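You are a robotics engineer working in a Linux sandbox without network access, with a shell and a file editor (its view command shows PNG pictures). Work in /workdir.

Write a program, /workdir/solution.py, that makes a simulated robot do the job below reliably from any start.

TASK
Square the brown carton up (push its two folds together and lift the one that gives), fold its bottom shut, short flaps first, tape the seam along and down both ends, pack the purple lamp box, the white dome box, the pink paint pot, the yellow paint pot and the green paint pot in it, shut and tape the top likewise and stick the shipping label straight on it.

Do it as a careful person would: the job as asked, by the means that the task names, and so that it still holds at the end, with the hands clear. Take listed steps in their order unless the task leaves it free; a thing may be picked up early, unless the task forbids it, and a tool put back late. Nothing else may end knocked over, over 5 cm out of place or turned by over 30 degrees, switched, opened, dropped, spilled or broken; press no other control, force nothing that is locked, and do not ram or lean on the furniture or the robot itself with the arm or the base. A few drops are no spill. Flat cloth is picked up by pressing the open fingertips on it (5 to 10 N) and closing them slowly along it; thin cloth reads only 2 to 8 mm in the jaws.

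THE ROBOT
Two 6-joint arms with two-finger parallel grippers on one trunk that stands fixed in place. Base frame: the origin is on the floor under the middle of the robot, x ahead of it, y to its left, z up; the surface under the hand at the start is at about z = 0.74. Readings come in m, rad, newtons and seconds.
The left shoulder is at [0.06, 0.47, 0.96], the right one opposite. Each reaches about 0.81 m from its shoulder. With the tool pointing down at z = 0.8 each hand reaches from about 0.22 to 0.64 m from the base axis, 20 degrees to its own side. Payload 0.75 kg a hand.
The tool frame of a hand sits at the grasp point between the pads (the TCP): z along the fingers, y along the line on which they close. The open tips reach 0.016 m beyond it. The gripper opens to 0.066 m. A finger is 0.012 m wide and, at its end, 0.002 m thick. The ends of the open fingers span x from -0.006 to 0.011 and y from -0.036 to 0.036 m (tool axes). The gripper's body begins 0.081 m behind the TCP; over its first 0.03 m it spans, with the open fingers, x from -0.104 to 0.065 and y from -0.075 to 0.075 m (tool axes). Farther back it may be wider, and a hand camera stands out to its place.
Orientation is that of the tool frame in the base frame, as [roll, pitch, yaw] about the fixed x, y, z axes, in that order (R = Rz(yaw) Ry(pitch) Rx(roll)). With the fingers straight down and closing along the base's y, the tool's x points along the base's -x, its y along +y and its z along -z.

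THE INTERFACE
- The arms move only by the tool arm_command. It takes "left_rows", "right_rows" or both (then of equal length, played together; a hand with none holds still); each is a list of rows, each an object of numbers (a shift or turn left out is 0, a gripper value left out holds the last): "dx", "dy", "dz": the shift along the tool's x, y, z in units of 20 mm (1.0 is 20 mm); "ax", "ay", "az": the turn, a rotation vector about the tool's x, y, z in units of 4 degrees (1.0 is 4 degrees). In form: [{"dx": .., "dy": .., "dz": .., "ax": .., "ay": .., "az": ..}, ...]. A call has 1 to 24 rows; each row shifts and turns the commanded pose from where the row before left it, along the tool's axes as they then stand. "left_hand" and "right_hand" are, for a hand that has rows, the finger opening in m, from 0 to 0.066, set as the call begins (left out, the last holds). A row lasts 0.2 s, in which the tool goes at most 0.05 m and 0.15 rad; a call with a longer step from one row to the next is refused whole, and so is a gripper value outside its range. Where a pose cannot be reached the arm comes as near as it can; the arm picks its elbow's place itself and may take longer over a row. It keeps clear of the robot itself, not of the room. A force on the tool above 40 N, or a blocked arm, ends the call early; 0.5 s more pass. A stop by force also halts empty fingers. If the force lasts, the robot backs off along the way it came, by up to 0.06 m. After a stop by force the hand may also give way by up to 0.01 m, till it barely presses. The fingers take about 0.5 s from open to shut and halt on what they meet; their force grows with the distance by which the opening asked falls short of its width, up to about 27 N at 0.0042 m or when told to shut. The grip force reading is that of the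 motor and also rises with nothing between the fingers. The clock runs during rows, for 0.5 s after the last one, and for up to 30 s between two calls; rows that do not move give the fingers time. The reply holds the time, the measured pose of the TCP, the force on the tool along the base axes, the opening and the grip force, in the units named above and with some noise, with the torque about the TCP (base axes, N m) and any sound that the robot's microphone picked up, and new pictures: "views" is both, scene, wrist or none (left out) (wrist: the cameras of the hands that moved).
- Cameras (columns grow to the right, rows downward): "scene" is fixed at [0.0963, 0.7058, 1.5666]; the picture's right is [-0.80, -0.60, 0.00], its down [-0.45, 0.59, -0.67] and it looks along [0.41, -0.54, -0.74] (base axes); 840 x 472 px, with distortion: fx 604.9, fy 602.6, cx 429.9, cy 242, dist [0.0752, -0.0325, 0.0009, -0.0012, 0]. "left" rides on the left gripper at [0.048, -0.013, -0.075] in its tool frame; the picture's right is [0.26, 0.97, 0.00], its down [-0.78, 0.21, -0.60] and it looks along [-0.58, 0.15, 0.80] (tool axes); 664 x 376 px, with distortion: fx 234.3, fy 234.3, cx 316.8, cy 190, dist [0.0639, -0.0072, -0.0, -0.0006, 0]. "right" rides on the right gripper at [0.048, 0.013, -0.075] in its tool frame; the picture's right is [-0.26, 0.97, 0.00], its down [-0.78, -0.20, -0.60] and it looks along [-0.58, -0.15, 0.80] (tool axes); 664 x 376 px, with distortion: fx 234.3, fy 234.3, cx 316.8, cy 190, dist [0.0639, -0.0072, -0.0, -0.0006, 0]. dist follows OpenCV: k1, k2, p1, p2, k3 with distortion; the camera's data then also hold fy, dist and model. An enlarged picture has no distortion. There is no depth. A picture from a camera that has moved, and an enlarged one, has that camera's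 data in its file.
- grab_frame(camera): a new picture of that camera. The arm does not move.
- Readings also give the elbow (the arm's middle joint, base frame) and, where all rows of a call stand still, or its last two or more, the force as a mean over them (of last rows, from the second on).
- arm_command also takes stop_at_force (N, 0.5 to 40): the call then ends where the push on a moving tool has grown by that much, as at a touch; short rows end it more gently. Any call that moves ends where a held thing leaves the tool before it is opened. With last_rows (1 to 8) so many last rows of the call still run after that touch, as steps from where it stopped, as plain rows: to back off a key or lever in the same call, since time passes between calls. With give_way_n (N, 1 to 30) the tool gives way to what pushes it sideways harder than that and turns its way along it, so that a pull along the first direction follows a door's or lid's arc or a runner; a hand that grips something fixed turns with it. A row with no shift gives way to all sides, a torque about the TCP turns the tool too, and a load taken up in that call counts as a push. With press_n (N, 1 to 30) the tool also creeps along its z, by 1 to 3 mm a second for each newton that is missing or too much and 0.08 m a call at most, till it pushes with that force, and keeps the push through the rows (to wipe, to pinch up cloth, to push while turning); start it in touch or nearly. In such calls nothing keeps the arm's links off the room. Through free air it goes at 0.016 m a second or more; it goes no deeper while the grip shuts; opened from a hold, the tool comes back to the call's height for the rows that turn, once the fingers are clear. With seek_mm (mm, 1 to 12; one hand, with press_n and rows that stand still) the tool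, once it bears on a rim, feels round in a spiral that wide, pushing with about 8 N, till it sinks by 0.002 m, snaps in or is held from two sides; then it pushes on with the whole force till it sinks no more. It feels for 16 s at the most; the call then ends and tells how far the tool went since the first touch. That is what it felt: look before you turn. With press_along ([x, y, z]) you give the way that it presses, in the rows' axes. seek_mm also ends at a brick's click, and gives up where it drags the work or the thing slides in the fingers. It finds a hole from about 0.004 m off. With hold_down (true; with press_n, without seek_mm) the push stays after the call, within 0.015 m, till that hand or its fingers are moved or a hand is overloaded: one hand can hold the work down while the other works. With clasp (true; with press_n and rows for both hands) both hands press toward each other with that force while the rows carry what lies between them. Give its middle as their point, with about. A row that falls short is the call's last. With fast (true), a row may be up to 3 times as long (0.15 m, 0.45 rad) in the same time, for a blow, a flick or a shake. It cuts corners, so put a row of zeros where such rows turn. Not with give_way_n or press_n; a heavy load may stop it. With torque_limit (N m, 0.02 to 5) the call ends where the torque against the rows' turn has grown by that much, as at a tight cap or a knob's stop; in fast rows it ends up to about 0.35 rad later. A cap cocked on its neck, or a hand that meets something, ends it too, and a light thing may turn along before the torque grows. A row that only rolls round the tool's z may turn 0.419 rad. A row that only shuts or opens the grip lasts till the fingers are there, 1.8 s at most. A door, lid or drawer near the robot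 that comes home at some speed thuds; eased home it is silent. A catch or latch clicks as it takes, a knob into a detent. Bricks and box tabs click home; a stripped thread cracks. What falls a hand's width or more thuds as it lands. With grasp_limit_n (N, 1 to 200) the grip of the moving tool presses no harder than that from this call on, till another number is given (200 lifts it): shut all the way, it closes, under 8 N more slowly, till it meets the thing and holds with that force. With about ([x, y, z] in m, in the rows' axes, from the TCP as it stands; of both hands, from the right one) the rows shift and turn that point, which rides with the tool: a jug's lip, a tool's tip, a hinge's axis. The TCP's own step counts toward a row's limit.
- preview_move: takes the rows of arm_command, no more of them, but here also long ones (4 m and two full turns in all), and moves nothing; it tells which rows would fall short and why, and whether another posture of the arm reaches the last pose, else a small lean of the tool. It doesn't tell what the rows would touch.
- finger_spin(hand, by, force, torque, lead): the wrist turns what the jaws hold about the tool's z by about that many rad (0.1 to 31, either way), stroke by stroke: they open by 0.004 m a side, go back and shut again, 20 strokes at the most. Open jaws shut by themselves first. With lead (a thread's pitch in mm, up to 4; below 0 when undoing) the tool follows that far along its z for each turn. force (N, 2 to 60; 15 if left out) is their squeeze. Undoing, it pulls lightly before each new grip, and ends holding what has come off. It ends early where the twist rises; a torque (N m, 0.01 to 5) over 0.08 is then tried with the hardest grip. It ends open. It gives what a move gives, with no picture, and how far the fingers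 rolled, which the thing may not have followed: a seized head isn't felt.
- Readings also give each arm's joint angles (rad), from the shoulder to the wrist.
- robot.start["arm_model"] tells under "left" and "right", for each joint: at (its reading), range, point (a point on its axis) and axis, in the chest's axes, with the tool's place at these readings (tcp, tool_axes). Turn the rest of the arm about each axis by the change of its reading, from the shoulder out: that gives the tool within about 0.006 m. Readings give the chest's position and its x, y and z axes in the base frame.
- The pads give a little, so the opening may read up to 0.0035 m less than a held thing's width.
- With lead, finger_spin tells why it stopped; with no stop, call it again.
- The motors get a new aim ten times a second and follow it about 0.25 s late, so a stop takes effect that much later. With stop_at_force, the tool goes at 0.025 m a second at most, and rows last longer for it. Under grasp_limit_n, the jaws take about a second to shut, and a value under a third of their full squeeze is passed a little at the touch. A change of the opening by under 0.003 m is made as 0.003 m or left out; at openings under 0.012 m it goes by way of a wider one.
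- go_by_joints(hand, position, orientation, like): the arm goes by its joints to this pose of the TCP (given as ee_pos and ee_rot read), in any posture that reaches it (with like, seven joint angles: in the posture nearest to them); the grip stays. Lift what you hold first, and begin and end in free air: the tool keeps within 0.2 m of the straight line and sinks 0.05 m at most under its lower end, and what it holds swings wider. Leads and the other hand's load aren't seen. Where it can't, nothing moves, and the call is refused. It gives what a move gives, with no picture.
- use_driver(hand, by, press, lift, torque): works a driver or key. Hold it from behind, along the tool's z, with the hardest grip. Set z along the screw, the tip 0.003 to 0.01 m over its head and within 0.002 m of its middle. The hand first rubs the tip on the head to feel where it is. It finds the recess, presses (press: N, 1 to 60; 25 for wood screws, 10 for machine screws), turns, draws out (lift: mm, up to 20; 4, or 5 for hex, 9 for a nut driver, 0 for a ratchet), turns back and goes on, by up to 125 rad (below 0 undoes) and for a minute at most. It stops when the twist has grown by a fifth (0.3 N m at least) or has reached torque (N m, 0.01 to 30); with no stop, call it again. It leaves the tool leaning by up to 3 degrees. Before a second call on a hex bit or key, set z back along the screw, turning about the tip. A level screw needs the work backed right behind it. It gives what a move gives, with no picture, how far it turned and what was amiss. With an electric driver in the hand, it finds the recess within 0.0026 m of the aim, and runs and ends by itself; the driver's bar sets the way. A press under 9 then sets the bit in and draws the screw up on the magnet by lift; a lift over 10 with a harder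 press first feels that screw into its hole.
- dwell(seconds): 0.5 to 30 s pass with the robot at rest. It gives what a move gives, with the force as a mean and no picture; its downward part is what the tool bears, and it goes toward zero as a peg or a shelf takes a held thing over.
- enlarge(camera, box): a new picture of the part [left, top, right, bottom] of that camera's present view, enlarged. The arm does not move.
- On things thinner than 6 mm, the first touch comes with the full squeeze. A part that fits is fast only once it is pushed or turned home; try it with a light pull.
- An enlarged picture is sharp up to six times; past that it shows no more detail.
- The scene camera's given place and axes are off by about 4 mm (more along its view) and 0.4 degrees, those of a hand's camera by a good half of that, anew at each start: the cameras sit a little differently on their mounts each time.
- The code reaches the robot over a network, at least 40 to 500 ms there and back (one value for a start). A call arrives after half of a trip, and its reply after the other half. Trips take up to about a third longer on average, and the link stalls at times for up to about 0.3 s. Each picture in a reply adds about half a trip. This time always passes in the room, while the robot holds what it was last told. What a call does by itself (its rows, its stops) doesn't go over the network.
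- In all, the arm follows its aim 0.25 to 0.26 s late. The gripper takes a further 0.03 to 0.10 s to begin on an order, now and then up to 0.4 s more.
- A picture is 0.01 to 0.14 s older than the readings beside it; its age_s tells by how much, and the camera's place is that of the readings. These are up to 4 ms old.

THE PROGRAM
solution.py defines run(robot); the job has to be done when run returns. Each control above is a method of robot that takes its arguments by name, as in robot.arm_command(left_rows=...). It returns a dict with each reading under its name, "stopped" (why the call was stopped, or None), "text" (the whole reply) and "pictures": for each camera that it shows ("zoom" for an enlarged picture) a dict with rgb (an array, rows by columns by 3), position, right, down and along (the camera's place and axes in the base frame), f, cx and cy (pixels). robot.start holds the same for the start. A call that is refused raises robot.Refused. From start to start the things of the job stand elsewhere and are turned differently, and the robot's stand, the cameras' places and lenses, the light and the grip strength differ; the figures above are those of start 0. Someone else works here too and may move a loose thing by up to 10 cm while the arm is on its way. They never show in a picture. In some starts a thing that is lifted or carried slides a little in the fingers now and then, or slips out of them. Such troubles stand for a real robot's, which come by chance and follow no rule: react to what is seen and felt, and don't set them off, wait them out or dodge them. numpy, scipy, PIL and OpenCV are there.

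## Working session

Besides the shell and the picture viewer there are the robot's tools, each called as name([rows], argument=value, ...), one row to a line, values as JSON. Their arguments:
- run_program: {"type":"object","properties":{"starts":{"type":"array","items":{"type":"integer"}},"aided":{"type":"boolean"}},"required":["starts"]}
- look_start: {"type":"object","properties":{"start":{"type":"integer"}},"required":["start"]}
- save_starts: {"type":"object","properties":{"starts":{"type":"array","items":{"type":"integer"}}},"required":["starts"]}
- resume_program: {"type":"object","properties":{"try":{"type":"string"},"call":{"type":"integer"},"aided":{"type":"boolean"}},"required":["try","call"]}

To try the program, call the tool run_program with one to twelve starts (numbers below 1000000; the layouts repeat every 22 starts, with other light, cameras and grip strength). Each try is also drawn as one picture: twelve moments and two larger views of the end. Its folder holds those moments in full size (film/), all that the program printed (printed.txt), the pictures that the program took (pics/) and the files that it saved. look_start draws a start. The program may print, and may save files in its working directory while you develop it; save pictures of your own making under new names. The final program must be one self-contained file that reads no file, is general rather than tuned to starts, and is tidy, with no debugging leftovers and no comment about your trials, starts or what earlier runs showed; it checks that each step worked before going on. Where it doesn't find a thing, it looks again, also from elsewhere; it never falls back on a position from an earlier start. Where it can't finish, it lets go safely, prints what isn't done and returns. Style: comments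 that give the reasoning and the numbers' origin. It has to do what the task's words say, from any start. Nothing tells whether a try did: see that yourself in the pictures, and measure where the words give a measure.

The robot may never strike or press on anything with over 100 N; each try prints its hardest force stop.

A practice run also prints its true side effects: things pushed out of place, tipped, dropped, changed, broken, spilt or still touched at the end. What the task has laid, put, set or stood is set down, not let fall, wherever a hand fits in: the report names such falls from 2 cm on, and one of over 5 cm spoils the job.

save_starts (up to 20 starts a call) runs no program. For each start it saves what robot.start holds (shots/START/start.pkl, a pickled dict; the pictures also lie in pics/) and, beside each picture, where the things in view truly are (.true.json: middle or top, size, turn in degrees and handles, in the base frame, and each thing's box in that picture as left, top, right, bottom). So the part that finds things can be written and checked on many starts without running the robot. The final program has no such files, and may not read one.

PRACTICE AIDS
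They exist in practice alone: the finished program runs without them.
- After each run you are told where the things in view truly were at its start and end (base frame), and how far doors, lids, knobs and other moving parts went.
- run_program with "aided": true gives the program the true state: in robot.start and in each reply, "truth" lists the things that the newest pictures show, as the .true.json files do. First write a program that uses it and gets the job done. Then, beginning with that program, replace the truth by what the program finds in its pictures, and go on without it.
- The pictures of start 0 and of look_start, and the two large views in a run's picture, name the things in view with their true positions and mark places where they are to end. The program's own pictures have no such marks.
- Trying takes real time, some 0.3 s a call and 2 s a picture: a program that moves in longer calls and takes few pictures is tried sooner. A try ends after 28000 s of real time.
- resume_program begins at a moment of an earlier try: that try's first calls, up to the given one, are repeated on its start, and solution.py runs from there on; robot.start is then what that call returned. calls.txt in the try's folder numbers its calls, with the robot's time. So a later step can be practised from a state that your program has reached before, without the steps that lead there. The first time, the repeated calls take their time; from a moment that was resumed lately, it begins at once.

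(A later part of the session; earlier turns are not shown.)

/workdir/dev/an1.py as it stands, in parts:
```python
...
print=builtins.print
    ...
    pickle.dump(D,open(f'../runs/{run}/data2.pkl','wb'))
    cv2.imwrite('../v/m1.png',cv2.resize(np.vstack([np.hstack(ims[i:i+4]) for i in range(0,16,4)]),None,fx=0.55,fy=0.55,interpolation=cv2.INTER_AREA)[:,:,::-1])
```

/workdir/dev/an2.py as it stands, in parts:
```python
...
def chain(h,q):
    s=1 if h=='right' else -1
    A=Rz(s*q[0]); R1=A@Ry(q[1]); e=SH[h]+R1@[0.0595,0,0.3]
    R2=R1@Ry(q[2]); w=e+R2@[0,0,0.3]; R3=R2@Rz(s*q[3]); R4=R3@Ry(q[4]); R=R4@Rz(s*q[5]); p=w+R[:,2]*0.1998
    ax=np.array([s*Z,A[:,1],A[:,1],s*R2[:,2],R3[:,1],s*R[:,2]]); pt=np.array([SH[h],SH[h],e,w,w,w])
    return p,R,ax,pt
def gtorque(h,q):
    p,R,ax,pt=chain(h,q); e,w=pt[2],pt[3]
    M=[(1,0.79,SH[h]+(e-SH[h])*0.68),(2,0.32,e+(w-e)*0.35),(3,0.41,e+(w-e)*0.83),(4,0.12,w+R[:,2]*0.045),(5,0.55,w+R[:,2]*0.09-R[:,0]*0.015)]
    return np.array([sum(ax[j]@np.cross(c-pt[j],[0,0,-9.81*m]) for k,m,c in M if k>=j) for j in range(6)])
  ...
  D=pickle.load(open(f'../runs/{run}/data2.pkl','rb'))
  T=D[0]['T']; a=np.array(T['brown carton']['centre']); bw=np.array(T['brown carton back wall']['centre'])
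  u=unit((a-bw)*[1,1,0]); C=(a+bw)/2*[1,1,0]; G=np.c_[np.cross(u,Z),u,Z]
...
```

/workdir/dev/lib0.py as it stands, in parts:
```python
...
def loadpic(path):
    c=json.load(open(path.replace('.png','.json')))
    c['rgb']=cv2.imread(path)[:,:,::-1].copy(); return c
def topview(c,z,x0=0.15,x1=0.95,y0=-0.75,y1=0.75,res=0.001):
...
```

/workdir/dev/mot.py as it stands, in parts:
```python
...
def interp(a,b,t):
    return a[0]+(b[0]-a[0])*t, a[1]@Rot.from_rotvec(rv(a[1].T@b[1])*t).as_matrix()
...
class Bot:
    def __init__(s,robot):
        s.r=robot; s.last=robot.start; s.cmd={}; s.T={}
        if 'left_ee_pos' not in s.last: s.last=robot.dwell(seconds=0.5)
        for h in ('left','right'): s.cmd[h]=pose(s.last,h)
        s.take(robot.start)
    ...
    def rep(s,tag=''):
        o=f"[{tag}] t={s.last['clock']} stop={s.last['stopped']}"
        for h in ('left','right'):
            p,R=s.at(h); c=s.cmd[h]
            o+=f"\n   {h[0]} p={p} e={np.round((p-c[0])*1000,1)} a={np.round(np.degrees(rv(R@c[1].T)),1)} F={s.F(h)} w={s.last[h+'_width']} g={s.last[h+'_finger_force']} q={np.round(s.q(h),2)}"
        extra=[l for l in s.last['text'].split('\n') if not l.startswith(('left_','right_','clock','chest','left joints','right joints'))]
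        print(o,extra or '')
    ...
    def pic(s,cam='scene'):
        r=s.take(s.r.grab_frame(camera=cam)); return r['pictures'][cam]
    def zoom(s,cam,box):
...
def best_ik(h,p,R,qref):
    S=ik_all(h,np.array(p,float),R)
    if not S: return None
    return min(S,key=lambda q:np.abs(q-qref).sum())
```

```bash
cd /workdir/dev; cat > an4.py <<'E'
from an2 import *
for run in sys.argv[1:]:
  D=pickle.load(open(f'../runs/{run}/data.pkl','rb'))
  for h in ('left','right'):
    S=[d for d in D if d['h']==h]
    E=np.degrees([d['q']-d['qc'] for d in S]); sg=np.sign([d['dq'] for d in S]); tau=np.array([gtorque(h,d['qc']) for d in S])
    TJ=[]
    for d in S:
        p,R,ax,pt=chain(h,d['q']); J=np.c_[np.cross(ax,p-pt),ax]; TJ.append(J@d['F'])
    TJ=np.array(TJ)
    for j in range(6):
        A=np.c_[np.ones(len(S)),sg[:,j],tau[:,j],sg[:,j]*abs(tau[:,j])]
        x=np.linalg.lstsq(A,E[:,j],rcond=1e-3)[0]
        A2=A[:,:2]; x2=np.linalg.lstsq(A2,E[:,j],rcond=1e-3)[0]
        k=np.linalg.lstsq(np.c_[np.radians(E[:,j]),tau[:,j],np.ones(len(S))],TJ[:,j],rcond=1e-6)[0]
        print(h[0],j,x.round(2),'sd',(A@x-E[:,j]).std().round(2),'|',x2.round(2),(A2@x2-E[:,j]).std().round(2),'tau',tau[:,j].min().round(1),tau[:,j].max().round(1),'kp',k.round(2))
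E
python3 an4.py 007_start3
```

```text
l 0 [-0.23 -0.08  0.    0.  ] sd 0.22 | [-0.23 -0.08] 0.22 tau 0.0 0.0 kp [12.72  0.   -0.02]
l 1 [-0.58 -0.58  0.2  -0.1 ] sd 0.2 | [ 0.33 -0.98] 0.29 tau 2.3 6.9 kp [25.6  -0.01  0.05]
l 2 [-0.71 -0.25  0.25 -0.03] sd 0.19 | [ 0.11 -0.37] 0.22 tau 2.2 3.7 kp [106.09  -0.57   1.53]
l 3 [ 0.44 -0.23 -0.93  0.04] sd 0.31 | [ 0.46 -0.19] 0.34 tau -0.3 0.3 kp [ 4.79  0.13 -0.02]
l 4 [ 0.01 -0.18  0.66 -0.15] sd 0.2 | [ 0.03 -0.27] 0.26 tau -0.5 0.4 kp [36.65 -0.56 -0.17]
l 5 [-0.31 -0.15 -1.01 -1.65] sd 0.29 | [-0.31 -0.21] 0.29 tau -0.1 0.1 kp [1.86 0.05 0.01]
r 0 [-0.11 -0.14  0.    0.  ] sd 0.13 | [-0.11 -0.14] 0.13 tau 0.0 0.0 kp [7.11 0.   0.04]
r 1 [-0.91 -0.53  0.21 -0.08] sd 0.26 | [ 0.47 -1.  ] 0.42 tau 2.3 8.1 kp [16.23 -0.05  0.41]
r 2 [-5.12  1.7   1.51 -0.61] sd 0.41 | [-0.14 -0.34] 0.53 tau 2.9 3.5 kp [72.14 -0.97  3.47]
r 3 [ 0.17 -0.21  0.98  0.12] sd 0.25 | [ 0.44 -0.21] 0.28 tau -0.0 0.5 kp [16.99 -0.26 -0.  ]
r 4 [ 0.11 -0.31  0.42  0.4 ] sd 0.3 | [ 0.14 -0.27] 0.31 tau -0.2 0.4 kp [20.67  0.95 -0.13]
r 5 [-0.15 -0.22  0.94  1.63] sd 0.23 | [-0.18 -0.17] 0.24 tau -0.1 0.0 kp [0.64 0.11 0.01]
```

```bash
cd /workdir/dev; cat > an4.py <<'E'
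from an2 import *
for run in sys.argv[1:]:
  D=pickle.load(open(f'../runs/{run}/data.pkl','rb'))
  for h in ('left','right'):
    S=[d for d in D if d['h']==h]
    sg=np.sign([d['dq'] for d in S]); tau=np.array([gtorque(h,d['qc']) for d in S]); P=[fk(h,d['qc']) for d in S]
    def Ef(x):
        Q=Rot.from_rotvec(x[:3]).as_matrix(); c=P[0][0]
        return np.degrees([d['q']-best_ik(h,c+Q@(p-c)+x[3:6],Q@R,d['q']) for d,(p,R) in zip(S,P)])
    def res(x):
        return np.r_[(Ef(x)+sg*(x[6:12]+x[12:18]*abs(tau))-x[18:24]*tau).ravel(),x[12:24]*1.0]
    r=least_squares(res,np.zeros(24),loss='soft_l1',f_scale=0.2); x=r.x
    print(h,'rot',np.degrees(x[:3]).round(2),x[3:6]*1e3,'\n fr',x[6:12].round(2),'\n frl',x[12:18].round(3),'\n g',x[18:24].round(3),'\n sd',r.fun[:-12].reshape(-1,6).std(0).round(2))
    R_=r.fun[:-12].reshape(-1,6); print(R_[:15].mean(0).round(2),R_[15:30].mean(0).round(2),R_[30:].mean(0).round(2))
    E=Ef(x); TJ=[]
    for d in S:
        p,R,ax,pt=chain(h,d['q']); J=np.c_[np.cross(ax,p-pt),ax]; TJ.append(J@d['F'])
    TJ=np.array(TJ)
    for j in range(6):
        A=np.c_[np.radians(E[:,j]),tau[:,j],sg[:,j]]; k=np.linalg.lstsq(A,TJ[:,j],rcond=1e-6)[0]; print('  kp',j,k.round(2),(A@k-TJ[:,j]).std().round(2),TJ[:,j].std().round(2))
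E
python3 an4.py 007_start3
```

```text
left rot [-0.77 -0.65  0.01] [-1.7836  2.2902  6.7566] 
 fr [0.12 0.74 0.29 0.17 0.23 0.23] 
 frl [-0.     0.068  0.022  0.001  0.085 -0.011] 
 g [0.    0.215 0.077 0.56  0.24  0.02 ] 
 sd [0.11 0.13 0.18 0.13 0.18 0.19]
[ 0.01 -0.05 -0.    0.05 -0.1  -0.09] [ 0.06  0.07 -0.09 -0.05  0.04  0.07] [-0.06  0.02  0.06 -0.03  0.02 -0.05]
  kp 0 [-2.3   0.   -0.05] 0.3 0.3
  kp 1 [16.09 -0.03 -0.17] 0.5 0.68
  kp 2 [-6.04 -0.02 -0.89] 0.58 1.03
  kp 3 [29.45 -0.37  0.05] 0.17 0.18
  kp 4 [23.15 -0.44 -0.1 ] 0.64 0.66
  kp 5 [ 3.4  -0.01  0.  ] 0.02 0.03
right rot [ 0.99 -0.68 -0.02] [-2.312  -3.1188 10.0121] 
 fr [ 0.18  0.54 -0.24  0.23  0.3   0.16] 
 frl [ 0.     0.08   0.191 -0.062 -0.09  -0.013] 
 g [-0.     0.196  0.159  0.522 -0.024 -0.035] 
 sd [0.1  0.22 0.35 0.14 0.24 0.23]
[ 0.03  0.01  0.04 -0.   -0.1   0.04] [ 0.   -0.04 -0.04  0.02 -0.09  0.05] [-0.03  0.   -0.04 -0.03 -0.03  0.  ]
  kp 0 [30.1   0.    0.04] 0.7 0.7
  kp 1 [36.55 -0.09  0.38] 0.65 0.73
  kp 2 [14.68 -0.01 -0.91] 0.8 1.3
  kp 3 [-1.92  0.17 -0.08] 0.21 0.22
  kp 4 [-29.95   0.51  -0.49] 1.02 1.09
  kp 5 [ 0.36  0.01 -0.  ] 0.02 0.02
```

```bash
cd /workdir/dev; python3 - <<'E'
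from lib0 import *
c=loadpic('../runs/002_start11/pics/005_zoom.png')
im=topview(c,0.7535,0.32,0.64,-0.23,0.23,0.0004)
for y in np.arange(-0.22,0.23,0.02):
    u=int(round((0.23-y)/0.0004)); cv2.line(im,(u,0),(u,10),(255,255,255),1); cv2.putText(im,f'{y*1000:.0f}',(u-14,24),0,0.4,(255,255,255))
for x in np.arange(0.34,0.63,0.02):
    v=int(round((0.64-x)/0.0004)); cv2.line(im,(0,v),(10,v),(255,255,255),1); cv2.putText(im,f'{(x-0.48)*1000:.0f}',(12,v+4),0,0.4,(255,255,255))
cv2.imwrite('../v/m1.png',im[:,:,::-1])
E
```

```text
(no output)
```

View /workdir/v/m1.png

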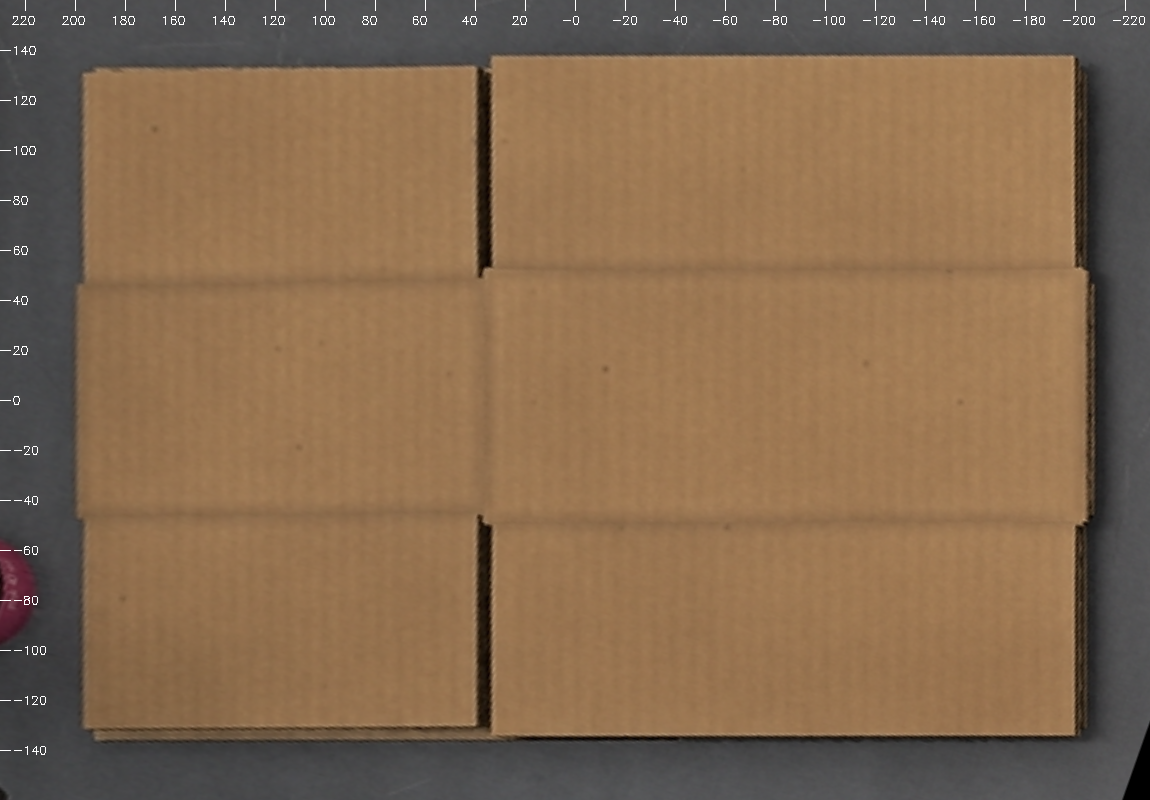

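```bash
cd /workdir; mkdir -p src; cat > src/a_core.py <<'E'
import numpy as np
import cv2
from scipy.ndimage import gaussian_filter, map_coordinates
from scipy.optimize import least_squares
from scipy.spatial.transform import Rotation

X, Y, Z = np.eye(3)
TABLE = 0.74                      # height of the table top, from the job's description
HANDS = ("left", "right")


class Trouble(Exception):
    """A step did not work and could not be put right."""


# ---------------------------------------------------------------- geometry

def vec(*v):
    return np.array(v, float)


def unit(v):
    v = np.asarray(v, float)
    return v / np.linalg.norm(v)


def turn(axis, degrees):
    return Rotation.from_rotvec(unit(axis) * np.radians(degrees)).as_matrix()


def rotvec(R):
    return Rotation.from_matrix(R).as_rotvec()


def from_rotvec(v):
    return Rotation.from_rotvec(v).as_matrix()


def rot_z(a):
    c, s = np.cos(a), np.sin(a)
    return np.array([[c, -s, 0], [s, c, 0], [0, 0, 1]])


def rot_y(a):
    c, s = np.cos(a), np.sin(a)
    return np.array([[c, 0, s], [0, 1, 0], [-s, 0, c]])


def axes_zy(z, y):
    """Tool axes with the fingers along z, closing as nearly along y as that allows."""
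    z = unit(z)
    y = unit(np.asarray(y, float) - z * np.dot(y, z))
    return np.c_[np.cross(y, z), y, z]


def axes_zx(z, x):
    z = unit(z)
    x = unit(np.asarray(x, float) - z * np.dot(x, z))
    return np.c_[x, np.cross(z, x), z]


class Pose:
    """A rigid frame. pose * other chains frames; pose(points) maps points out of it."""

    def __init__(self, p=(0, 0, 0), R=None):
        self.p = np.array(p, float)
        self.R = np.eye(3) if R is None else np.array(R, float)

    def __mul__(self, other):
        return Pose(self.p + self.R @ other.p, self.R @ other.R)

    def __call__(self, points):
        return np.asarray(points, float) @ self.R.T + self.p

    def inv(self):
        return Pose(-self.R.T @ self.p, self.R.T)

    def shifted(self, d):
        return Pose(self.p + np.asarray(d, float), self.R)

    def turned(self, axis, degrees, about=None):
        Q = turn(axis, degrees)
        c = self.p if about is None else np.asarray(about, float)
        return Pose(c + Q @ (self.p - c), Q @ self.R)

    def toward(self, other, t):
        return Pose(self.p + (other.p - self.p) * t,
                    self.R @ from_rotvec(rotvec(self.R.T @ other.R) * t))

    def gap(self, other):
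        """Distance (m) and angle (degrees) to another pose."""
        return (np.linalg.norm(other.p - self.p),
                np.degrees(np.linalg.norm(rotvec(self.R.T @ other.R))))


# -------------------------------------------------------------- kinematics
# Link lengths and joint ranges are those of robot.start["arm_model"] with all joints at zero.
# The third of its seven joints is fixed, so six are kept here.

SHOULDER = {"left": vec(0.06, 0.47, 0.96), "right": vec(0.06, -0.47, 0.96)}
SENSE = {"left": -1, "right": 1}          # the left arm's waist and rolls count the other way
UPPER_ARM, FOREARM, WRIST_TO_TCP = vec(0.0595, 0, 0.3), 0.3, 0.1998
JOINT_MIN = vec(-3.054, -1.815, 0.035, -3.054, -1.833, -3.054)
JOINT_MAX = vec(3.054, 1.222, 3.107, 3.054, 2.199, 3.054)


def chain(hand, q):
    """The tool's pose, the joints' axes and a point on each."""
    s, shoulder = SENSE[hand], SHOULDER[hand]
    waist = rot_z(s * q[0])
    upper = waist @ rot_y(q[1])
    elbow = shoulder + upper @ UPPER_ARM
    fore = upper @ rot_y(q[2])
    wrist = elbow + fore[:, 2] * FOREARM
    rolled = fore @ rot_z(s * q[3])
    R = rolled @ rot_y(q[4]) @ rot_z(s * q[5])
    axes = np.array([s * Z, waist[:, 1], waist[:, 1], s * fore[:, 2], rolled[:, 1], s * R[:, 2]])
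    points = np.array([shoulder, shoulder, elbow, wrist, wrist, wrist])
    return Pose(wrist + R[:, 2] * WRIST_TO_TCP, R), axes, points


def forward(hand, q):
    return chain(hand, q)[0]


def postures(hand, pose):
    """The two elbow-up joint sets (wrist bent one way or the other) for a pose; none if too far."""
    s = SENSE[hand]
    w = pose.p - pose.R[:, 2] * WRIST_TO_TCP - SHOULDER[hand]
    upper, kink = np.linalg.norm(UPPER_ARM), np.arctan2(UPPER_ARM[0], UPPER_ARM[2])
    c = (w @ w - upper ** 2 - FOREARM ** 2) / (2 * upper * FOREARM)
    if abs(c) > 1:
        return []
    bend, waist = np.arccos(c), np.arctan2(w[1], w[0])
    lean = (np.arctan2(np.hypot(w[0], w[1]), w[2])
            - np.arctan2(FOREARM * np.sin(bend), upper + FOREARM * np.cos(bend)))
    M = (rot_z(waist) @ rot_y(lean + bend)).T @ pose.R
    return [vec(s * waist, lean - kink, bend + kink,
                s * np.arctan2(k * M[1, 2], k * M[0, 2]), k * np.arccos(np.clip(M[2, 2], -1, 1)),
                s * np.arctan2(k * M[2, 1], -k * M[2, 0])) for k in (1, -1)]


def nearest_posture(hand, pose, q):
    found = postures(hand, pose)
    return min(found, key=lambda other: np.abs(other - q).sum()) if found else None


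def gravity_torque(hand, q):
    """Weight's torque on each joint, with rough link masses for an arm of this size."""
    pose, axes, points = chain(hand, q)
    shoulder, elbow, wrist = points[1], points[2], points[3]
    masses = ((1, 0.79, shoulder + (elbow - shoulder) * 0.68), (2, 0.73, elbow + (wrist - elbow) * 0.62),
              (4, 0.67, wrist + pose.R[:, 2] * 0.082))
    torque = np.zeros(6)
    for last, mass, at in masses:
        arm = np.cross(at - points[:last + 1], -9.81 * mass * Z)
        torque[:last + 1] += (axes[:last + 1] * arm).sum(1)
    return torque


# ----------------------------------------------------------------- cameras

class View:
    """A picture with the place and lens of its camera."""

    def __init__(self, picture, pose=None):
        self.picture = picture
        self.rgb = np.asarray(picture["rgb"])
        self.given = Pose(picture["position"], Rotation.from_matrix(
            np.c_[picture["right"], picture["down"], picture["along"]]).as_matrix())
        self.pose = pose or self.given
        self.focal = vec(picture["f"], picture.get("fy", picture["f"]))
        self.centre = vec(picture["cx"], picture["cy"])
        self.dist = np.array(picture.get("dist", np.zeros(5)), float)
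        self.size = vec(self.rgb.shape[1], self.rgb.shape[0])

    def project(self, points, pose=None):
        """Pixels of points; those behind the camera or far outside its field land off the picture."""
        pose = pose or self.pose
        v = (np.atleast_2d(points) - pose.p) @ pose.R
        depth = np.maximum(v[:, 2], 1e-6)
        x, y = np.clip(v[:, 0] / depth, -2, 2), np.clip(v[:, 1] / depth, -2, 2)
        k1, k2, p1, p2, k3 = self.dist
        r2 = np.minimum(x * x + y * y, 4.0)
        g = 1 + r2 * (k1 + r2 * (k2 + r2 * k3))
        uv = np.c_[x * g + 2 * p1 * x * y + p2 * (r2 + 2 * x * x),
                   y * g + p1 * (r2 + 2 * y * y) + 2 * p2 * x * y] * self.focal + self.centre
        uv[v[:, 2] < 0.005] = -1000
        return uv

    def rays(self, pixels):
        K = np.array([[self.focal[0], 0, self.centre[0]], [0, self.focal[1], self.centre[1]], [0, 0, 1]])
        flat = cv2.undistortPoints(np.asarray(pixels, float).reshape(-1, 1, 2), K, self.dist).reshape(-1, 2)
        d = np.c_[flat, np.ones(len(flat))] @ self.pose.R.T
        return d / np.linalg.norm(d, axis=1, keepdims=True)

    def at_height(self, pixels, z):
        d = self.rays(pixels)
        return self.pose.p + d * ((z - self.pose.p[2]) / d[:, 2])[:, None]

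    def inside(self, uv, border=0):
        return ((uv >= border) & (uv <= self.size - 1 - border)).all(-1)

    def sample(self, image, uv):
        return map_coordinates(image, [uv[..., 1], uv[..., 0]], order=1, cval=np.nan)

    def plan(self, image, z, x_range, y_range, cell):
        """The image laid out on the level plane z: rows run along x, columns along y."""
        xs, ys = np.arange(*x_range, cell), np.arange(*y_range, cell)
        grid = np.stack(np.meshgrid(xs, ys, [z], indexing="ij"), -1).reshape(-1, 3)
        uv = self.project(grid).reshape(len(xs), len(ys), 2).astype(np.float32)
        return cv2.remap(image, uv[..., 0], uv[..., 1], cv2.INTER_LINEAR), self.inside(uv)
E
cat > src/b_rig.py <<'E'


# ------------------------------------------------------------------ motion

# A moving joint trails its aim by its friction, and sags under its load; both were measured from
# the readings of slow moves (degrees, and degrees per N m of weight's torque).
FRICTION = np.radians(vec(0.20, 0.65, 0.35, 0.20, 0.27, 0.20))
FRICTION_BY_LOAD = np.radians(vec(0, 0.075, 0.03, 0, 0, 0))
SAG = np.radians(vec(0, 0.06, 0.0, 0.0, 0.0, 0))
OPEN = 0.066


class Arm:
    """One arm. Poses and joint angles here are the true ones: the readings plus `offset`."""

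    def __init__(self, hand):
        self.hand = hand
        self.offset = np.zeros(6)     # true joint angles less their readings
        self.mount = Pose()           # the hand camera's true place, in its given frame
        self.q = None                 # joint angles last aimed at
        self.drive = np.zeros(6)      # which way each joint was last driven, from -1 to 1
        self.trim = np.zeros(6)       # further lead, learnt from the readings while settling
        self.sent = None              # the pose that the robot holds as its command
        self.width = OPEN

    @property
    def aim(self):
        return forward(self.hand, self.q)

    def slack(self, q):
        """How far (rad) the joints are from their stops; a straight elbow counts as a stop."""
        read = q - self.offset
        return min(np.min(read - JOINT_MIN), np.min(JOINT_MAX - read), read[2] - 0.25)

    def solve(self, pose, near=None):
        q = nearest_posture(self.hand, pose, self.q if near is None else near)
        if q is None or self.slack(q) < 0.02:
            raise Trouble(f"the {self.hand} hand cannot reach {np.round(pose.p, 3)}")
        return q

    def command(self, q):
        """The pose to command so that the arm comes to the joint angles q."""
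        # A joint's lead swings over within a tenth of a degree of travel the other way.
        self.drive = np.clip(self.drive + (q - self.q) / np.radians(0.1), -1, 1)
        self.q = q
        load = gravity_torque(self.hand, q)
        lead = self.drive * (FRICTION + FRICTION_BY_LOAD * np.abs(load)) - SAG * load + self.trim
        read = np.clip(q - self.offset + lead, JOINT_MIN + 0.005, JOINT_MAX - 0.005)
        read[2] = max(read[2], 0.21)
        return forward(self.hand, read)

    def row(self, q):
        """The row of arm_command that leads on to q (its units are 20 mm and 4 degrees)."""
        target = self.command(q)
        step, self.sent = self.sent.inv() * target, target
        values = np.r_[step.p / 0.02, np.degrees(rotvec(step.R)) / 4]
        return dict(zip(("dx", "dy", "dz", "ax", "ay", "az"), map(float, values)))


class Rig:
    """Both arms and the cameras, with the errors of their readings taken out."""

    def __init__(self, robot):
        self.robot = robot
        self.arms = {hand: Arm(hand) for hand in HANDS}
        self.left, self.right = self.arms["left"], self.arms["right"]
        self.scene_fix = Pose()       # the scene camera's true place, in its given frame
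        self.reply = robot.start
        for arm in self.arms.values():
            arm.q = self.joints(arm.hand)
            arm.width = self.reply[arm.hand + "_width"]

    def call(self, name, **arguments):
        reply = getattr(self.robot, name)(**arguments)
        if "left_ee_pos" in reply:
            self.reply = reply
        return reply

    def read_joints(self, hand):
        pose = Pose(self.reply[hand + "_ee_pos"],
                    Rotation.from_euler("xyz", self.reply[hand + "_ee_rot"]).as_matrix())
        return np.array(self.reply[hand + "_joint angles"], float)[[0, 1, 3, 4, 5, 6]]

    def joints(self, hand):
        return self.read_joints(hand) + self.arms[hand].offset

    def at(self, hand):
        """Where the tool truly is."""
        return forward(hand, self.joints(hand))

    def opening(self, hand):
        return self.reply[hand + "_width"]

    def jump(self, hand, q):
        """Go by joints. This also makes the robot's command known exactly, which rows never do."""
        arm = self.arms[hand]
        target = arm.command(q)
        like = np.insert(q - arm.offset, 2, 0.0)
        self.call("go_by_joints", hand=hand, position=target.p.tolist(), like=like.tolist(),
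                  orientation=Rotation.from_matrix(target.R).as_euler("xyz").tolist())
        arm.sent = target

    def play(self, tracks, widths=None, **options):
        """Run lists of joint angles, one entry to a row of 0.2 s, for one hand or both."""
        count = len(next(iter(tracks.values())))
        size = int(np.ceil(count / np.ceil(count / 24)))
        for first in range(0, count, size):
            arguments = dict(options)
            for hand, track in tracks.items():
                arm = self.arms[hand]
                arguments[hand + "_rows"] = [arm.row(q) for q in track[first:first + size]]
                if widths and widths.get(hand) is not None:
                    arm.width = arguments[hand + "_hand"] = float(widths[hand])
            if first + size < count:
                arguments.pop("views", None)
            reply = self.call("arm_command", **arguments)
            if reply["stopped"]:
                self.after_stop(tracks, reply)
        return reply

    def after_stop(self, hands, reply):
        for hand in hands:
            arm = self.arms[hand]
            arm.q, arm.sent = self.joints(hand), forward(hand, self.read_joints(hand))
        raise Trouble(f"a move was stopped ({reply['stopped']})")

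    def move(self, left=None, right=None, speed=0.15, spin=35, hold=0, widths=None, by_joints=False, **options):
        """Take the hands through poses, in step with each other, easing in and out.

        speed is in m/s and spin in degrees/s. Between poses the tool goes straight, or with
        by_joints the joints do; then joint angles may be given in place of poses."""
        ways = {hand: way if isinstance(way, list) else [way]
                for hand, way in zip(HANDS, (left, right)) if way is not None}
        legs = max([len(way) for way in ways.values()], default=1)
        for hand in widths or {}:
            ways.setdefault(hand, [self.arms[hand].q])
        fine = {hand: self.trace(hand, way + way[-1:] * (legs - len(way)), by_joints) for hand, way in ways.items()}
        # The time for each fine step is set by whichever hand, or joint, needs longest for it.
        steps = np.full(len(next(iter(fine.values()))) - 1, 1e-6)
        for hand, track in fine.items():
            poses = [forward(hand, q) for q in track]
            gaps = np.array([a.gap(b) for a, b in zip(poses, poses[1:])])
            swing = np.degrees(np.abs(np.diff(track, axis=0)).max(1))
            steps = np.max([steps, gaps[:, 0] / speed, gaps[:, 1] / spin, swing / (1.5 * spin)], axis=0)
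        clock = np.r_[0, np.cumsum(steps)]
        rows = int(np.ceil(clock[-1] / 0.2 + 1.2))
        pace = np.ones(rows)
        pace[[0, -1]] = 0.4           # an abrupt start or stop makes the soft joints overshoot
        times = np.r_[np.cumsum(pace) / pace.sum(), np.ones(hold)] * clock[-1]
        tracks = {hand: list(np.array([np.interp(times, clock, joint) for joint in track.T]).T)
                  for hand, track in fine.items()}
        return self.play(tracks, widths, **options)

    def trace(self, hand, way, by_joints, pieces=16):
        """Joint angles in fine steps along a way, from the present aim on."""
        arm = self.arms[hand]
        track = [arm.q]
        for goal in way:
            begin = track[-1]
            shares = np.arange(1, pieces + 1) / pieces
            if by_joints or not isinstance(goal, Pose):
                end = arm.solve(goal, begin) if isinstance(goal, Pose) else goal
                track += [begin + (end - begin) * t for t in shares]
                continue
            for t in shares:
                track.append(arm.solve(forward(hand, begin).toward(goal, t), track[-1]))
                if np.abs(track[-1] - track[-2]).max() > 1.2:
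                    raise Trouble(f"the {hand} wrist would have to flip on its way")
        return np.array(track)

    def grip(self, hand, width, **options):
        self.play({hand: [self.arms[hand].q] * 3}, {hand: width}, **options)
        return self.opening(hand)

    def hand_view(self, hand, picture):
        """A hand camera's picture with the camera's true place."""
        view = View(picture)
        view.hand, view.read, view.opening = hand, self.read_joints(hand), self.opening(hand)
        view.in_tool = forward(hand, view.read).inv() * view.given
        arm = self.arms[hand]
        view.pose = forward(hand, view.read + arm.offset) * view.in_tool * arm.mount
        return view

    def look(self, camera, around=None):
        """A new picture; with points `around`, one enlarged to just hold them."""
        if around is None:
            picture = self.call("grab_frame", camera=camera)["pictures"][camera]
        else:
            whole = self.view_of(camera, self.robot.start["pictures"][camera])
            uv = whole.project(around)
            low, high = np.maximum(uv.min(0), 0), np.minimum(uv.max(0), whole.size - 1)
            picture = self.call("enlarge", camera=camera, box=[int(v) for v in (*low, *high)])["pictures"]["zoom"]
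        return self.view_of(camera, picture)

    def view_of(self, camera, picture):
        if camera != "scene":
            return self.hand_view(camera, picture)
        view = View(picture)
        view.hand, view.pose = None, view.given * self.scene_fix
        return view
E
cat > src/c_carton.py <<'E'


# ------------------------------------------------------- the carton's shape
# Measured on enlarged pictures of the flat carton. Its frame sits in the middle of the inner face
# of the "front" wall, the long one that lies on the table at first: x runs along that wall to the
# left, y across the tube to the "back" wall, z from the bottom flaps to the top flaps.

LONG, WIDE, BOARD = 0.24, 0.17, 0.0035
HALF_LONG_WALL, HALF_SHORT_WALL, FLAP, SLOT = 0.0505, 0.047, 0.0855, 0.003
FLAT = 2.0                        # degrees that the flat carton stands open
WALLS = ("front", "left", "back", "right")
LYING = np.c_[Y, Z, X]            # the frame's axes as the carton lies at first, turned straight


class Slab:
    """A box: its frame and half sizes."""

    def __init__(self, pose, half, name=""):
        self.pose, self.half, self.name = pose, np.array(half, float), name

    def corners(self):
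        return self.pose(np.array([[i, j, k] for i in (-1, 1) for j in (-1, 1) for k in (-1, 1)]) * self.half)

    def crossed(self, eye, points, grow=0.0):
        """Whether the sight lines from the eye to the points pass through the box."""
        o = (eye - self.pose.p) @ self.pose.R
        d = (points - eye) @ self.pose.R
        d = np.where(np.abs(d) < 1e-9, 1e-9, d)
        a, b = (-self.half - grow - o) / d, (self.half + grow - o) / d
        enter, leave = np.minimum(a, b).max(1), np.maximum(a, b).min(1)
        return (enter < leave) & (enter < 1) & (leave > 0)

    def distance(self, points):
        return np.linalg.norm(np.maximum(np.abs((points - self.pose.p) @ self.pose.R) - self.half, 0), axis=1)


class Carton:
    """The carton's place, how far it stands open, and how far each flap is folded in (degrees)."""

    def __init__(self, pose, opened=FLAT, flaps=None):
        self.pose, self.opened = pose, opened
        self.flaps = {(wall, end): 0.0 for wall in WALLS for end in (-1, 1)}
        self.flaps.update(flaps or {})

    def wall(self, name):
        """A wall's frame (x along it, y inward, z up the tube), half length and half height."""
        a = np.radians(self.opened)
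        side = vec(-np.cos(a), np.sin(a), 0)
        start, along, length = {
            "front": (-X * LONG / 2, X, LONG), "left": (X * LONG / 2, side, WIDE),
            "back": (X * LONG / 2 + side * WIDE, -X, LONG), "right": (-X * LONG / 2 + side * WIDE, -side, WIDE)}[name]
        inward = np.cross(Z, along)
        frame = Pose(start + along * length / 2 - inward * BOARD / 2, np.c_[along, inward, Z])
        return self.pose * frame, length / 2, HALF_LONG_WALL if length == LONG else HALF_SHORT_WALL

    def flap(self, name, end):
        """A flap's frame on its crease (z out along the flap, y inward) and half its length."""
        frame, half, height = self.wall(name)
        tilt = turn(X, -self.flaps[name, end])
        return frame * Pose(Z * end * height, tilt if end > 0 else turn(Y, 180) @ tilt), half - SLOT

    def slabs(self):
        found = []
        for name in WALLS:
            frame, half, height = self.wall(name)
            found.append(Slab(frame, (half, BOARD / 2, height), (name, 0)))
            for end in (-1, 1):
                frame, half = self.flap(name, end)
                found.append(Slab(frame * Pose(Z * FLAP / 2), (half, BOARD / 2, FLAP / 2), (name, end)))
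        return found


def flat_carton(x, y, yaw):
    """The flat carton with the middle of its outline at x, y."""
    R = rot_z(yaw) @ LYING
    return Carton(Pose(vec(x, y, TABLE + BOARD) + R[:, 0] * WIDE / 2, R))


# ------------------------------------------------------------------ colours

def brownness(rgb):
    """Near 1 on card in any light, near 0 or below on the grey table and the black robot."""
    c = np.asarray(rgb, np.float32)
    r, g, b = c[..., 0], c[..., 1], c[..., 2]
    # Card reads about (170, 130, 85): half its red is missing in blue, and green lies midway.
    tint = (r - b) / (r + 20)
    return tint / 0.42


def card_mask(rgb):
    c = np.asarray(rgb, np.float32)
    r, g, b = c[..., 0], c[..., 1], c[..., 2]
    share = (g - b) / np.maximum(r - b, 1)
    return (brownness(rgb) > 0.5) & (share > 0.3) & (share < 0.8) & (r > 45)
E
cat > src/d_calib.py <<'E'


# --------------------------------------------------------- self-calibration
# The joints read up to 7 degrees off, which puts a fingertip 25 mm from where it is believed. The
# errors are constant through a run, so they can be found from a few pictures of a known shape:
# the flat carton's outline.

def flat_outline():
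    """Points round the flat carton's upper face, and the outward direction at each, in its frame."""
    points, outward = [], []
    slabs = {slab.name: slab for slab in Carton(Pose()).slabs()}
    for (wall, end), slab in slabs.items():
        if wall not in ("back", "left"):
            continue
        hx, hy, hz = slab.half
        fold = 1 if wall == "back" else -1            # which end of this wall is a fold of the outline
        edges = [((fold * hx, -hy, 0.004 - hz), (fold * hx, -hy, hz - 0.004), fold * X)] if end == 0 else [
            ((fold * end * hx, -hy, 0.004 - hz), (fold * end * hx, -hy, hz - 0.004), fold * end * X),
            ((0.004 - hx, -hy, hz), (hx - 0.004, -hy, hz), Z)]
        for a, b, out in edges:
            count = int(np.linalg.norm(np.subtract(a, b)) / 0.006)
            points += list(slab.pose(np.linspace(a, b, count)))
            outward += [slab.pose.R @ out] * count
    return np.array(points), np.array(outward)


def find_flat_carton(view):
    """Slide a rectangle of the flat carton's size over a plan of the card-coloured pixels."""
    cell, x_range, y_range = 0.005, (0.1, 0.8), (-0.5, 0.5)
    plan, _ = view.plan(card_mask(view.rgb).astype(np.float32), TABLE + 0.012, x_range, y_range, cell)
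    offsets = np.arange(-54, 55) * cell
    u, v = np.meshgrid(offsets, offsets, indexing="ij")
    best = (-1, 0, 0, 0)
    for yaw in np.radians(np.arange(-60, 61, 3)):
        along, across = np.abs(v * np.cos(yaw) - u * np.sin(yaw)), np.abs(u * np.cos(yaw) + v * np.sin(yaw))
        inner = (along < 0.205) & (across < 0.135)
        rim = (along < 0.225) & (across < 0.155) & ~inner
        score = cv2.filter2D(plan, -1, ((inner - 1.5 * rim) / inner.sum()).astype(np.float32), borderType=cv2.BORDER_CONSTANT)
        i, j = np.unravel_index(score.argmax(), score.shape)
        best = max(best, (score[i, j], x_range[0] + i * cell, y_range[0] + j * cell, yaw))
    return np.array(best[1:]) if best[0] > 0.55 else None


def edge_normals(view, points, outward, along):
    uv = view.project(points)
    t = view.project(points + along * 1e-3) - uv
    n = np.c_[t[:, 1], -t[:, 0]] / np.maximum(np.linalg.norm(t, axis=1), 1e-9)[:, None]
    return uv, n * np.sign(((view.project(points + outward * 1e-3) - uv) * n).sum(1))[:, None]


def match_outline(view, points, outward, reach):
    """Look across the outline, up to `reach` pixels, for where the lit card ends."""
    if not hasattr(view, "red"):
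        view.red = gaussian_filter(view.rgb[..., 0].astype(np.float32), 0.6)
        view.brown = gaussian_filter(brownness(view.rgb), 0.7)
    uv, n = edge_normals(view, points, outward, np.cross(outward, Z))
    s = np.arange(-reach - 4, reach + 4.01, 0.25 if reach < 10 else 0.5)
    k = int(round(1 / (s[1] - s[0])))
    line = uv[:, None] + s[None, :, None] * n[:, None]
    red, brown = view.sample(view.red, line), view.sample(view.brown, line)
    middle = slice(4 * k, -4 * k)
    drop = np.nan_to_num((red[:, 3 * k:-5 * k] - red[:, 5 * k:-3 * k]) / (red[:, 2 * k:-6 * k] + 10))
    beyond_red, beyond = red[:, 8 * k:], brown[:, 8 * k:]
    # Card inside and no card outside; and not black outside either, which would be a finger.
    drop[~((brown[:, 2 * k:-6 * k] > 0.6) & (beyond < 0.45) & (beyond_red > 0.24 * red[:, 2 * k:-6 * k]))] = 0
    best = drop.argmax(1)
    good = (drop.max(1) > 0.12) & ~hidden_by_fingers(view, uv)
    return good, uv + s[middle][best][:, None] * n, n


def hidden_by_fingers(view, uv):
    return np.zeros(len(uv), bool)


def calibration_postures(rig, hand, middle):
    """Postures that show the carton to the hand's camera, with the wrist bent and rolled differently."""
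    side = -SENSE[hand]
    found = []
    for x, y, z, roll in ((0.30, 0.20, 1.08, 0), (0.50, 0.22, 1.02, 40), (0.48, 0.30, 0.93, -10),
                          (0.40, 0.14, 1.00, -50), (0.30, 0.16, 0.94, 20), (0.30, 0.32, 1.00, 70)):
        p = vec(x, side * y + 0.5 * middle[1], z)
        sight = unit(middle - p)
        # The fingers leave the picture clear about 20 degrees off their own direction.
        R = turn(sight, side * roll) @ axes_zx(sight, SHOULDER[hand] * [1, 1, 0] - p * [1, 1, 0] - Z * 0.2) @ turn(Y, 20)
        q = (postures(hand, Pose(p, R)) or [None])[0]
        if q is not None and rig.arms[hand].slack(q) > 0.1 and q[4] > 0.15:
            found.append(q)
    return found


def fit_errors(rig, views, place):
    """Fit joint offsets, camera mounts and the carton's place to the outline in all the views."""
    points, outward = flat_outline()
    # How far each unknown is expected to be off: from the job's description, joints from experience.
    spread = np.r_[np.tile(np.r_[np.radians([2, 0.7, 0.7, 4, 2, 4]), [0.002] * 3, [0.004] * 3], 2),
                   [0.004, 0.004, 0.007], [0.007] * 3, [0.05, 0.05, 0.3]]

    def unpack(x):
        x = x * spread
        for i, hand in enumerate(HANDS):
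            part = x[12 * i:12 * i + 12]
            rig.arms[hand].offset, rig.arms[hand].mount = part[:6], Pose(part[6:9], from_rotvec(part[9:]))
        rig.scene_fix = Pose(x[24:27], from_rotvec(x[27:30]))
        for view in views:
            arm = rig.arms.get(view.hand)
            view.pose = (forward(view.hand, view.read + arm.offset) * view.in_tool * arm.mount if arm
                         else view.given * rig.scene_fix)
        return flat_carton(*(place + x[30:]))

    x = np.zeros(len(spread))
    for reach in (45, 30, 18, 10, 5, 3, 3):
        carton = unpack(x)
        matches = [match_outline(view, carton.pose(points), outward @ carton.pose.R.T, reach if view.hand else min(reach, 14) + 2)
                   for view in views]

        def misses(x):
            world = unpack(x).pose(points)
            # Neighbouring points err alike, so each counts as if it were 3 pixels uncertain.
            return np.concatenate([((view.project(world[good]) - found[good]) * n[good]).sum(1) / 3
                                   for view, (good, found, n) in zip(views, matches)])

        scale = max(reach / 15, 0.25)
        for _ in range(2):
            weight = 1 / np.sqrt(1 + (misses(x) / scale) ** 2) / max(1, reach / 8)
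            x = least_squares(lambda x: np.r_[misses(x) * weight, x], x, method="lm", max_nfev=120).x
    carton = unpack(x)
    world = carton.pose(points)
    shares = [np.sum(np.abs(((view.project(world) - found) * n).sum(1)[good]) < 1.2) / len(points)
              for view, (good, found, n) in zip(views, matches)]
    return carton, shares, np.median(np.abs(misses(x))) * 3
E
cat > dev/dv.py <<'E'
# development helpers: loads the source parts into one namespace
import glob, os, pickle, builtins, time, json
for _f in sorted(glob.glob('/workdir/src/*.py')): exec(compile(open(_f).read(),_f,'exec'))
np.set_printoptions(precision=4,suppress=True,linewidth=200)
def log(*a):
    with open('log.txt','a') as f: builtins.print(*a,file=f)
SHORT={'brown carton':'C'}
class DevRig(Rig):
    T={}
    def __init__(s,robot,state=None):
        s.T={}; s.n=0; s.track=[]
        for t in robot.start.get('truth') or []: s.T[t['name']]=t
        if state:
            st=pickle.load(open(state,'rb')); s.__dict__.update(st); s.robot=robot
        else: Rig.__init__(s,robot)
    def call(s,name,**a):
        r=Rig.call(s,name,**a); s.n+=1
        for t in r.get('truth') or []: t['n']=s.n; s.T[t['name']]=t
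        if 'left_ee_pos' in r:
            extra=[l for l in r['text'].split('\n') if not l.startswith(('left_','right_','clock','chest','left joints','right joints'))]
            if extra or r['stopped']: log('   call',s.n,r['stopped'],extra)
        return r
    def save(s,name):
        d={k:v for k,v in s.__dict__.items() if k!='robot'}; d['reply']={k:v for k,v in s.reply.items() if k!='pictures'}
        os.makedirs('/workdir/st',exist_ok=True)
        pickle.dump(d,open(f'/workdir/st/{name}.pkl','wb')); pickle.dump(d,open(f'{name}.pkl','wb')); log('SAVED',name,'after call',s.n,os.getcwd()); builtins.print('SAVED',name,s.n)
    def rep(s,tag='',hands=HANDS):
        o=f"[{tag}] n={s.n} t={s.reply['clock']}"
        for h in hands:
            p=s.at(h); a=s.arms[h].aim
            o+=f"\n   {h[0]} p={np.round(p.p,3)} e={np.round((p.p-a.p)*1000).astype(int)} a={np.round(np.degrees(rotvec(p.R@a.R.T)),1)} F={np.round(s.reply[h+'_force']).astype(int)} w={s.reply[h+'_width']} q={np.round(s.joints(h),2)}"
        log(o)
    def car(s,tag=''):
        o=f'   CARTON {tag} n={s.n}:'
        t=s.T.get('brown carton')
        if t: o+=f"{'' if t.get('n')==s.n else ' (old)'} c={t['centre']} yaw={t['yaw']} tilt={t['tilt']}"
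        for n,t in sorted(s.T.items(),key=lambda kv:kv[0].split()[-2:][::-1]+[kv[0]]):
            if 'now' in t and t.get('n')==s.n:
                w=n.split()[2:]; o+=f" {w[0][0].upper()}{w[1][0]}={t['now']:.0f}"
        log(o)
def loadview(path):
    c=json.load(open(path.replace('.png','.json'))); c['rgb']=cv2.imread(path)[:,:,::-1].copy(); return c
def show(ims,cols=2,scale=1.0,out='/workdir/v/m1.png'):
    h=max(i.shape[0] for i in ims); w=max(i.shape[1] for i in ims); rows=(len(ims)+cols-1)//cols
    M=np.zeros((h*rows,w*cols,3),np.uint8)
    for k,i in enumerate(ims): M[k//cols*h:k//cols*h+i.shape[0],k%cols*w:k%cols*w+i.shape[1]]=i
    cv2.imwrite(out,cv2.resize(M,None,fx=scale,fy=scale,interpolation=cv2.INTER_AREA)[:,:,::-1])
def dots(im,uv,col=(0,255,0),r=1):
    for p in uv:
        if np.all(np.abs(p)<3000): cv2.circle(im,(int(round(p[0]*4)),int(round(p[1]*4))),int(r*4),col,-1,cv2.LINE_AA,2)
    return im
E
cat > solution.py <<'E'
import sys; sys.path.insert(0,'/workdir/dev')
from dv import *
def run(robot):
    g=DevRig(robot)
    park={h:vec(-0.25,-0.55,2.05,0,1.5,0) for h in HANDS}
    for h in HANDS:
        q=g.arms[h].q; g.jump(h,q+[0,-0.02,0,0,0,0])
    g.move(park['left'],park['right'],speed=0.2); g.rep('park')
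    sv=g.look('scene'); place=find_flat_carton(sv); log(place)
    mid=vec(place[0],place[1],0.75)
    views=[g.look('scene',around=[mid+[i*0.2,j*0.27,0] for i in(-1,1) for j in(-1,1)])]
    for h in HANDS:
        for q in calibration_postures(g,h,mid):
            r=g.move(**{h:q},speed=0.2,hold=1,views='wrist'); g.rep('c',[h])
            g.track.append((h,q,g.read_joints(h),g.arms[h].drive.copy()))
            views.append(g.hand_view(h,r['pictures'][h]))
        g.move(**{h:park[h]},speed=0.2)
    pickle.dump((views,place,g.T),open('views.pkl','wb'))
    t=time.time(); carton,sh,res=fit_errors(g,views,place); log(time.time()-t,np.round(sh,2),res,carton.pose.p,g.T.get('brown carton'))
    for h in HANDS:
        a=g.arms[h]; a.q=a.q+a.offset; log(h,np.degrees(a.offset),a.mount.p*1e3,np.degrees(rotvec(a.mount.R)))
    g.carton=carton
    g.save('cal')
E
```

```text
(no output)
```

run_program(starts=[11], aided=true)

```text
start 11: the program ran to its end; ended at 54 s after 19 calls; force stops 0; side effects: none; picture: runs/008_start11/film.png
truly, at the start (base frame, m): brown carton middle [0.48, 0.085, 0.742], turned -90.0 degrees; purple lamp box middle [0.445, -0.481, 0.756], turned 147.0 degrees; brown carton inside top [0.435, 0.085, 0.828], turned -90.0 degrees; white dome box middle [0.313, -0.424, 0.76], turned 169.0 degrees; pink paint pot middle [0.404, 0.252, 0.76], turned 4.0 degrees; yellow paint pot middle [0.43, 0.347, 0.76], turned -136.0 degrees; green paint pot middle [0.457, 0.494, 0.76], turned -67.0 degrees; shipping label middle [0.555, 0.34, 0.815], turned -90.0 degrees; brown carton back bottom flap middle [0.386, -0.085, 0.752], turned to 0.0 degrees (shut 90.0, open 0.0); brown carton left bottom flap middle [0.39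, 0.12, 0.749], turned to 0.0 degrees (shut 90.0, open 0.0); label feeder middle [0.581, 0.34, 0.777], turned -90.0 degrees; brown carton right bottom flap middle [0.39, -0.12, 0.745], turned to -0.0 degrees (shut 90.0, open 0.0); brown carton left wall middle [0.48, 0.12, 0.749], turned to 2.0 degrees (shut 90.0, open 0.0); brown carton front bottom flap middle [0.386, 0.085, 0.742], turned to 0.0 degrees (shut 90.0, open 0.0); brown carton back wall middle [0.48, -0.085, 0.752], turned to 178.0 degrees (shut 90.0, open 0.0); brown carton right wall middle [0.48, -0.12, 0.745], turned to 2.0 degrees (shut 90.0, open 0.0)
truly, at the end (base frame, m): brown carton middle [0.48, 0.085, 0.742], turned -90.0 degrees; purple lamp box middle [0.445, -0.481, 0.756], turned 147.0 degrees; brown carton inside top [0.435, 0.085, 0.828], turned -90.0 degrees; white dome box middle [0.313, -0.424, 0.76], turned 169.0 degrees; pink paint pot middle [0.404, 0.252, 0.76], turned 4.0 degrees; yellow paint pot middle [0.43, 0.347, 0.76], turned -136.0 degrees; green paint pot middle [0.457, 0.494, 0.76], turned -67.0 degrees; shipping label middle [0.555, 0.34, 0.815], turned -90.0 degrees
truly, parts that move: brown carton back bottom flap turns from 90 (shut) to 0 (open) degrees: 0 at the start, 0 to 0 on the way, 0 at the end; brown carton left bottom flap turns from 90 (shut) to 0 (open) degrees: 0 at the start, 0 to 0 on the way, 0 at the end; brown carton right bottom flap turns from 90 (shut) to 0 (open) degrees: -0 at the start, -0 to -0 on the way, -0 at the end; brown carton left wall turns from 90 (shut) to 0 (open) degrees: 2 at the start, 2 to 2 on the way, 2 at the end; brown carton front bottom flap turns from 90 (shut) to 0 (open) degrees: 0 at the start, 0 to 0 on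 the way, 0 at the end; brown carton back wall turns from 90 (shut) to 0 (open) degrees: 178 at the start, 178 to 178 on the way, 178 at the end; brown carton right wall turns from 90 (shut) to 0 (open) degrees: 2 at the start, 2 to 2 on the way, 2 at the end; brown carton left top flap turns from 90 (shut) to 0 (open) degrees: 0 at the start, 0 to 0 on the way, 0 at the end
SAVED cal 19
```

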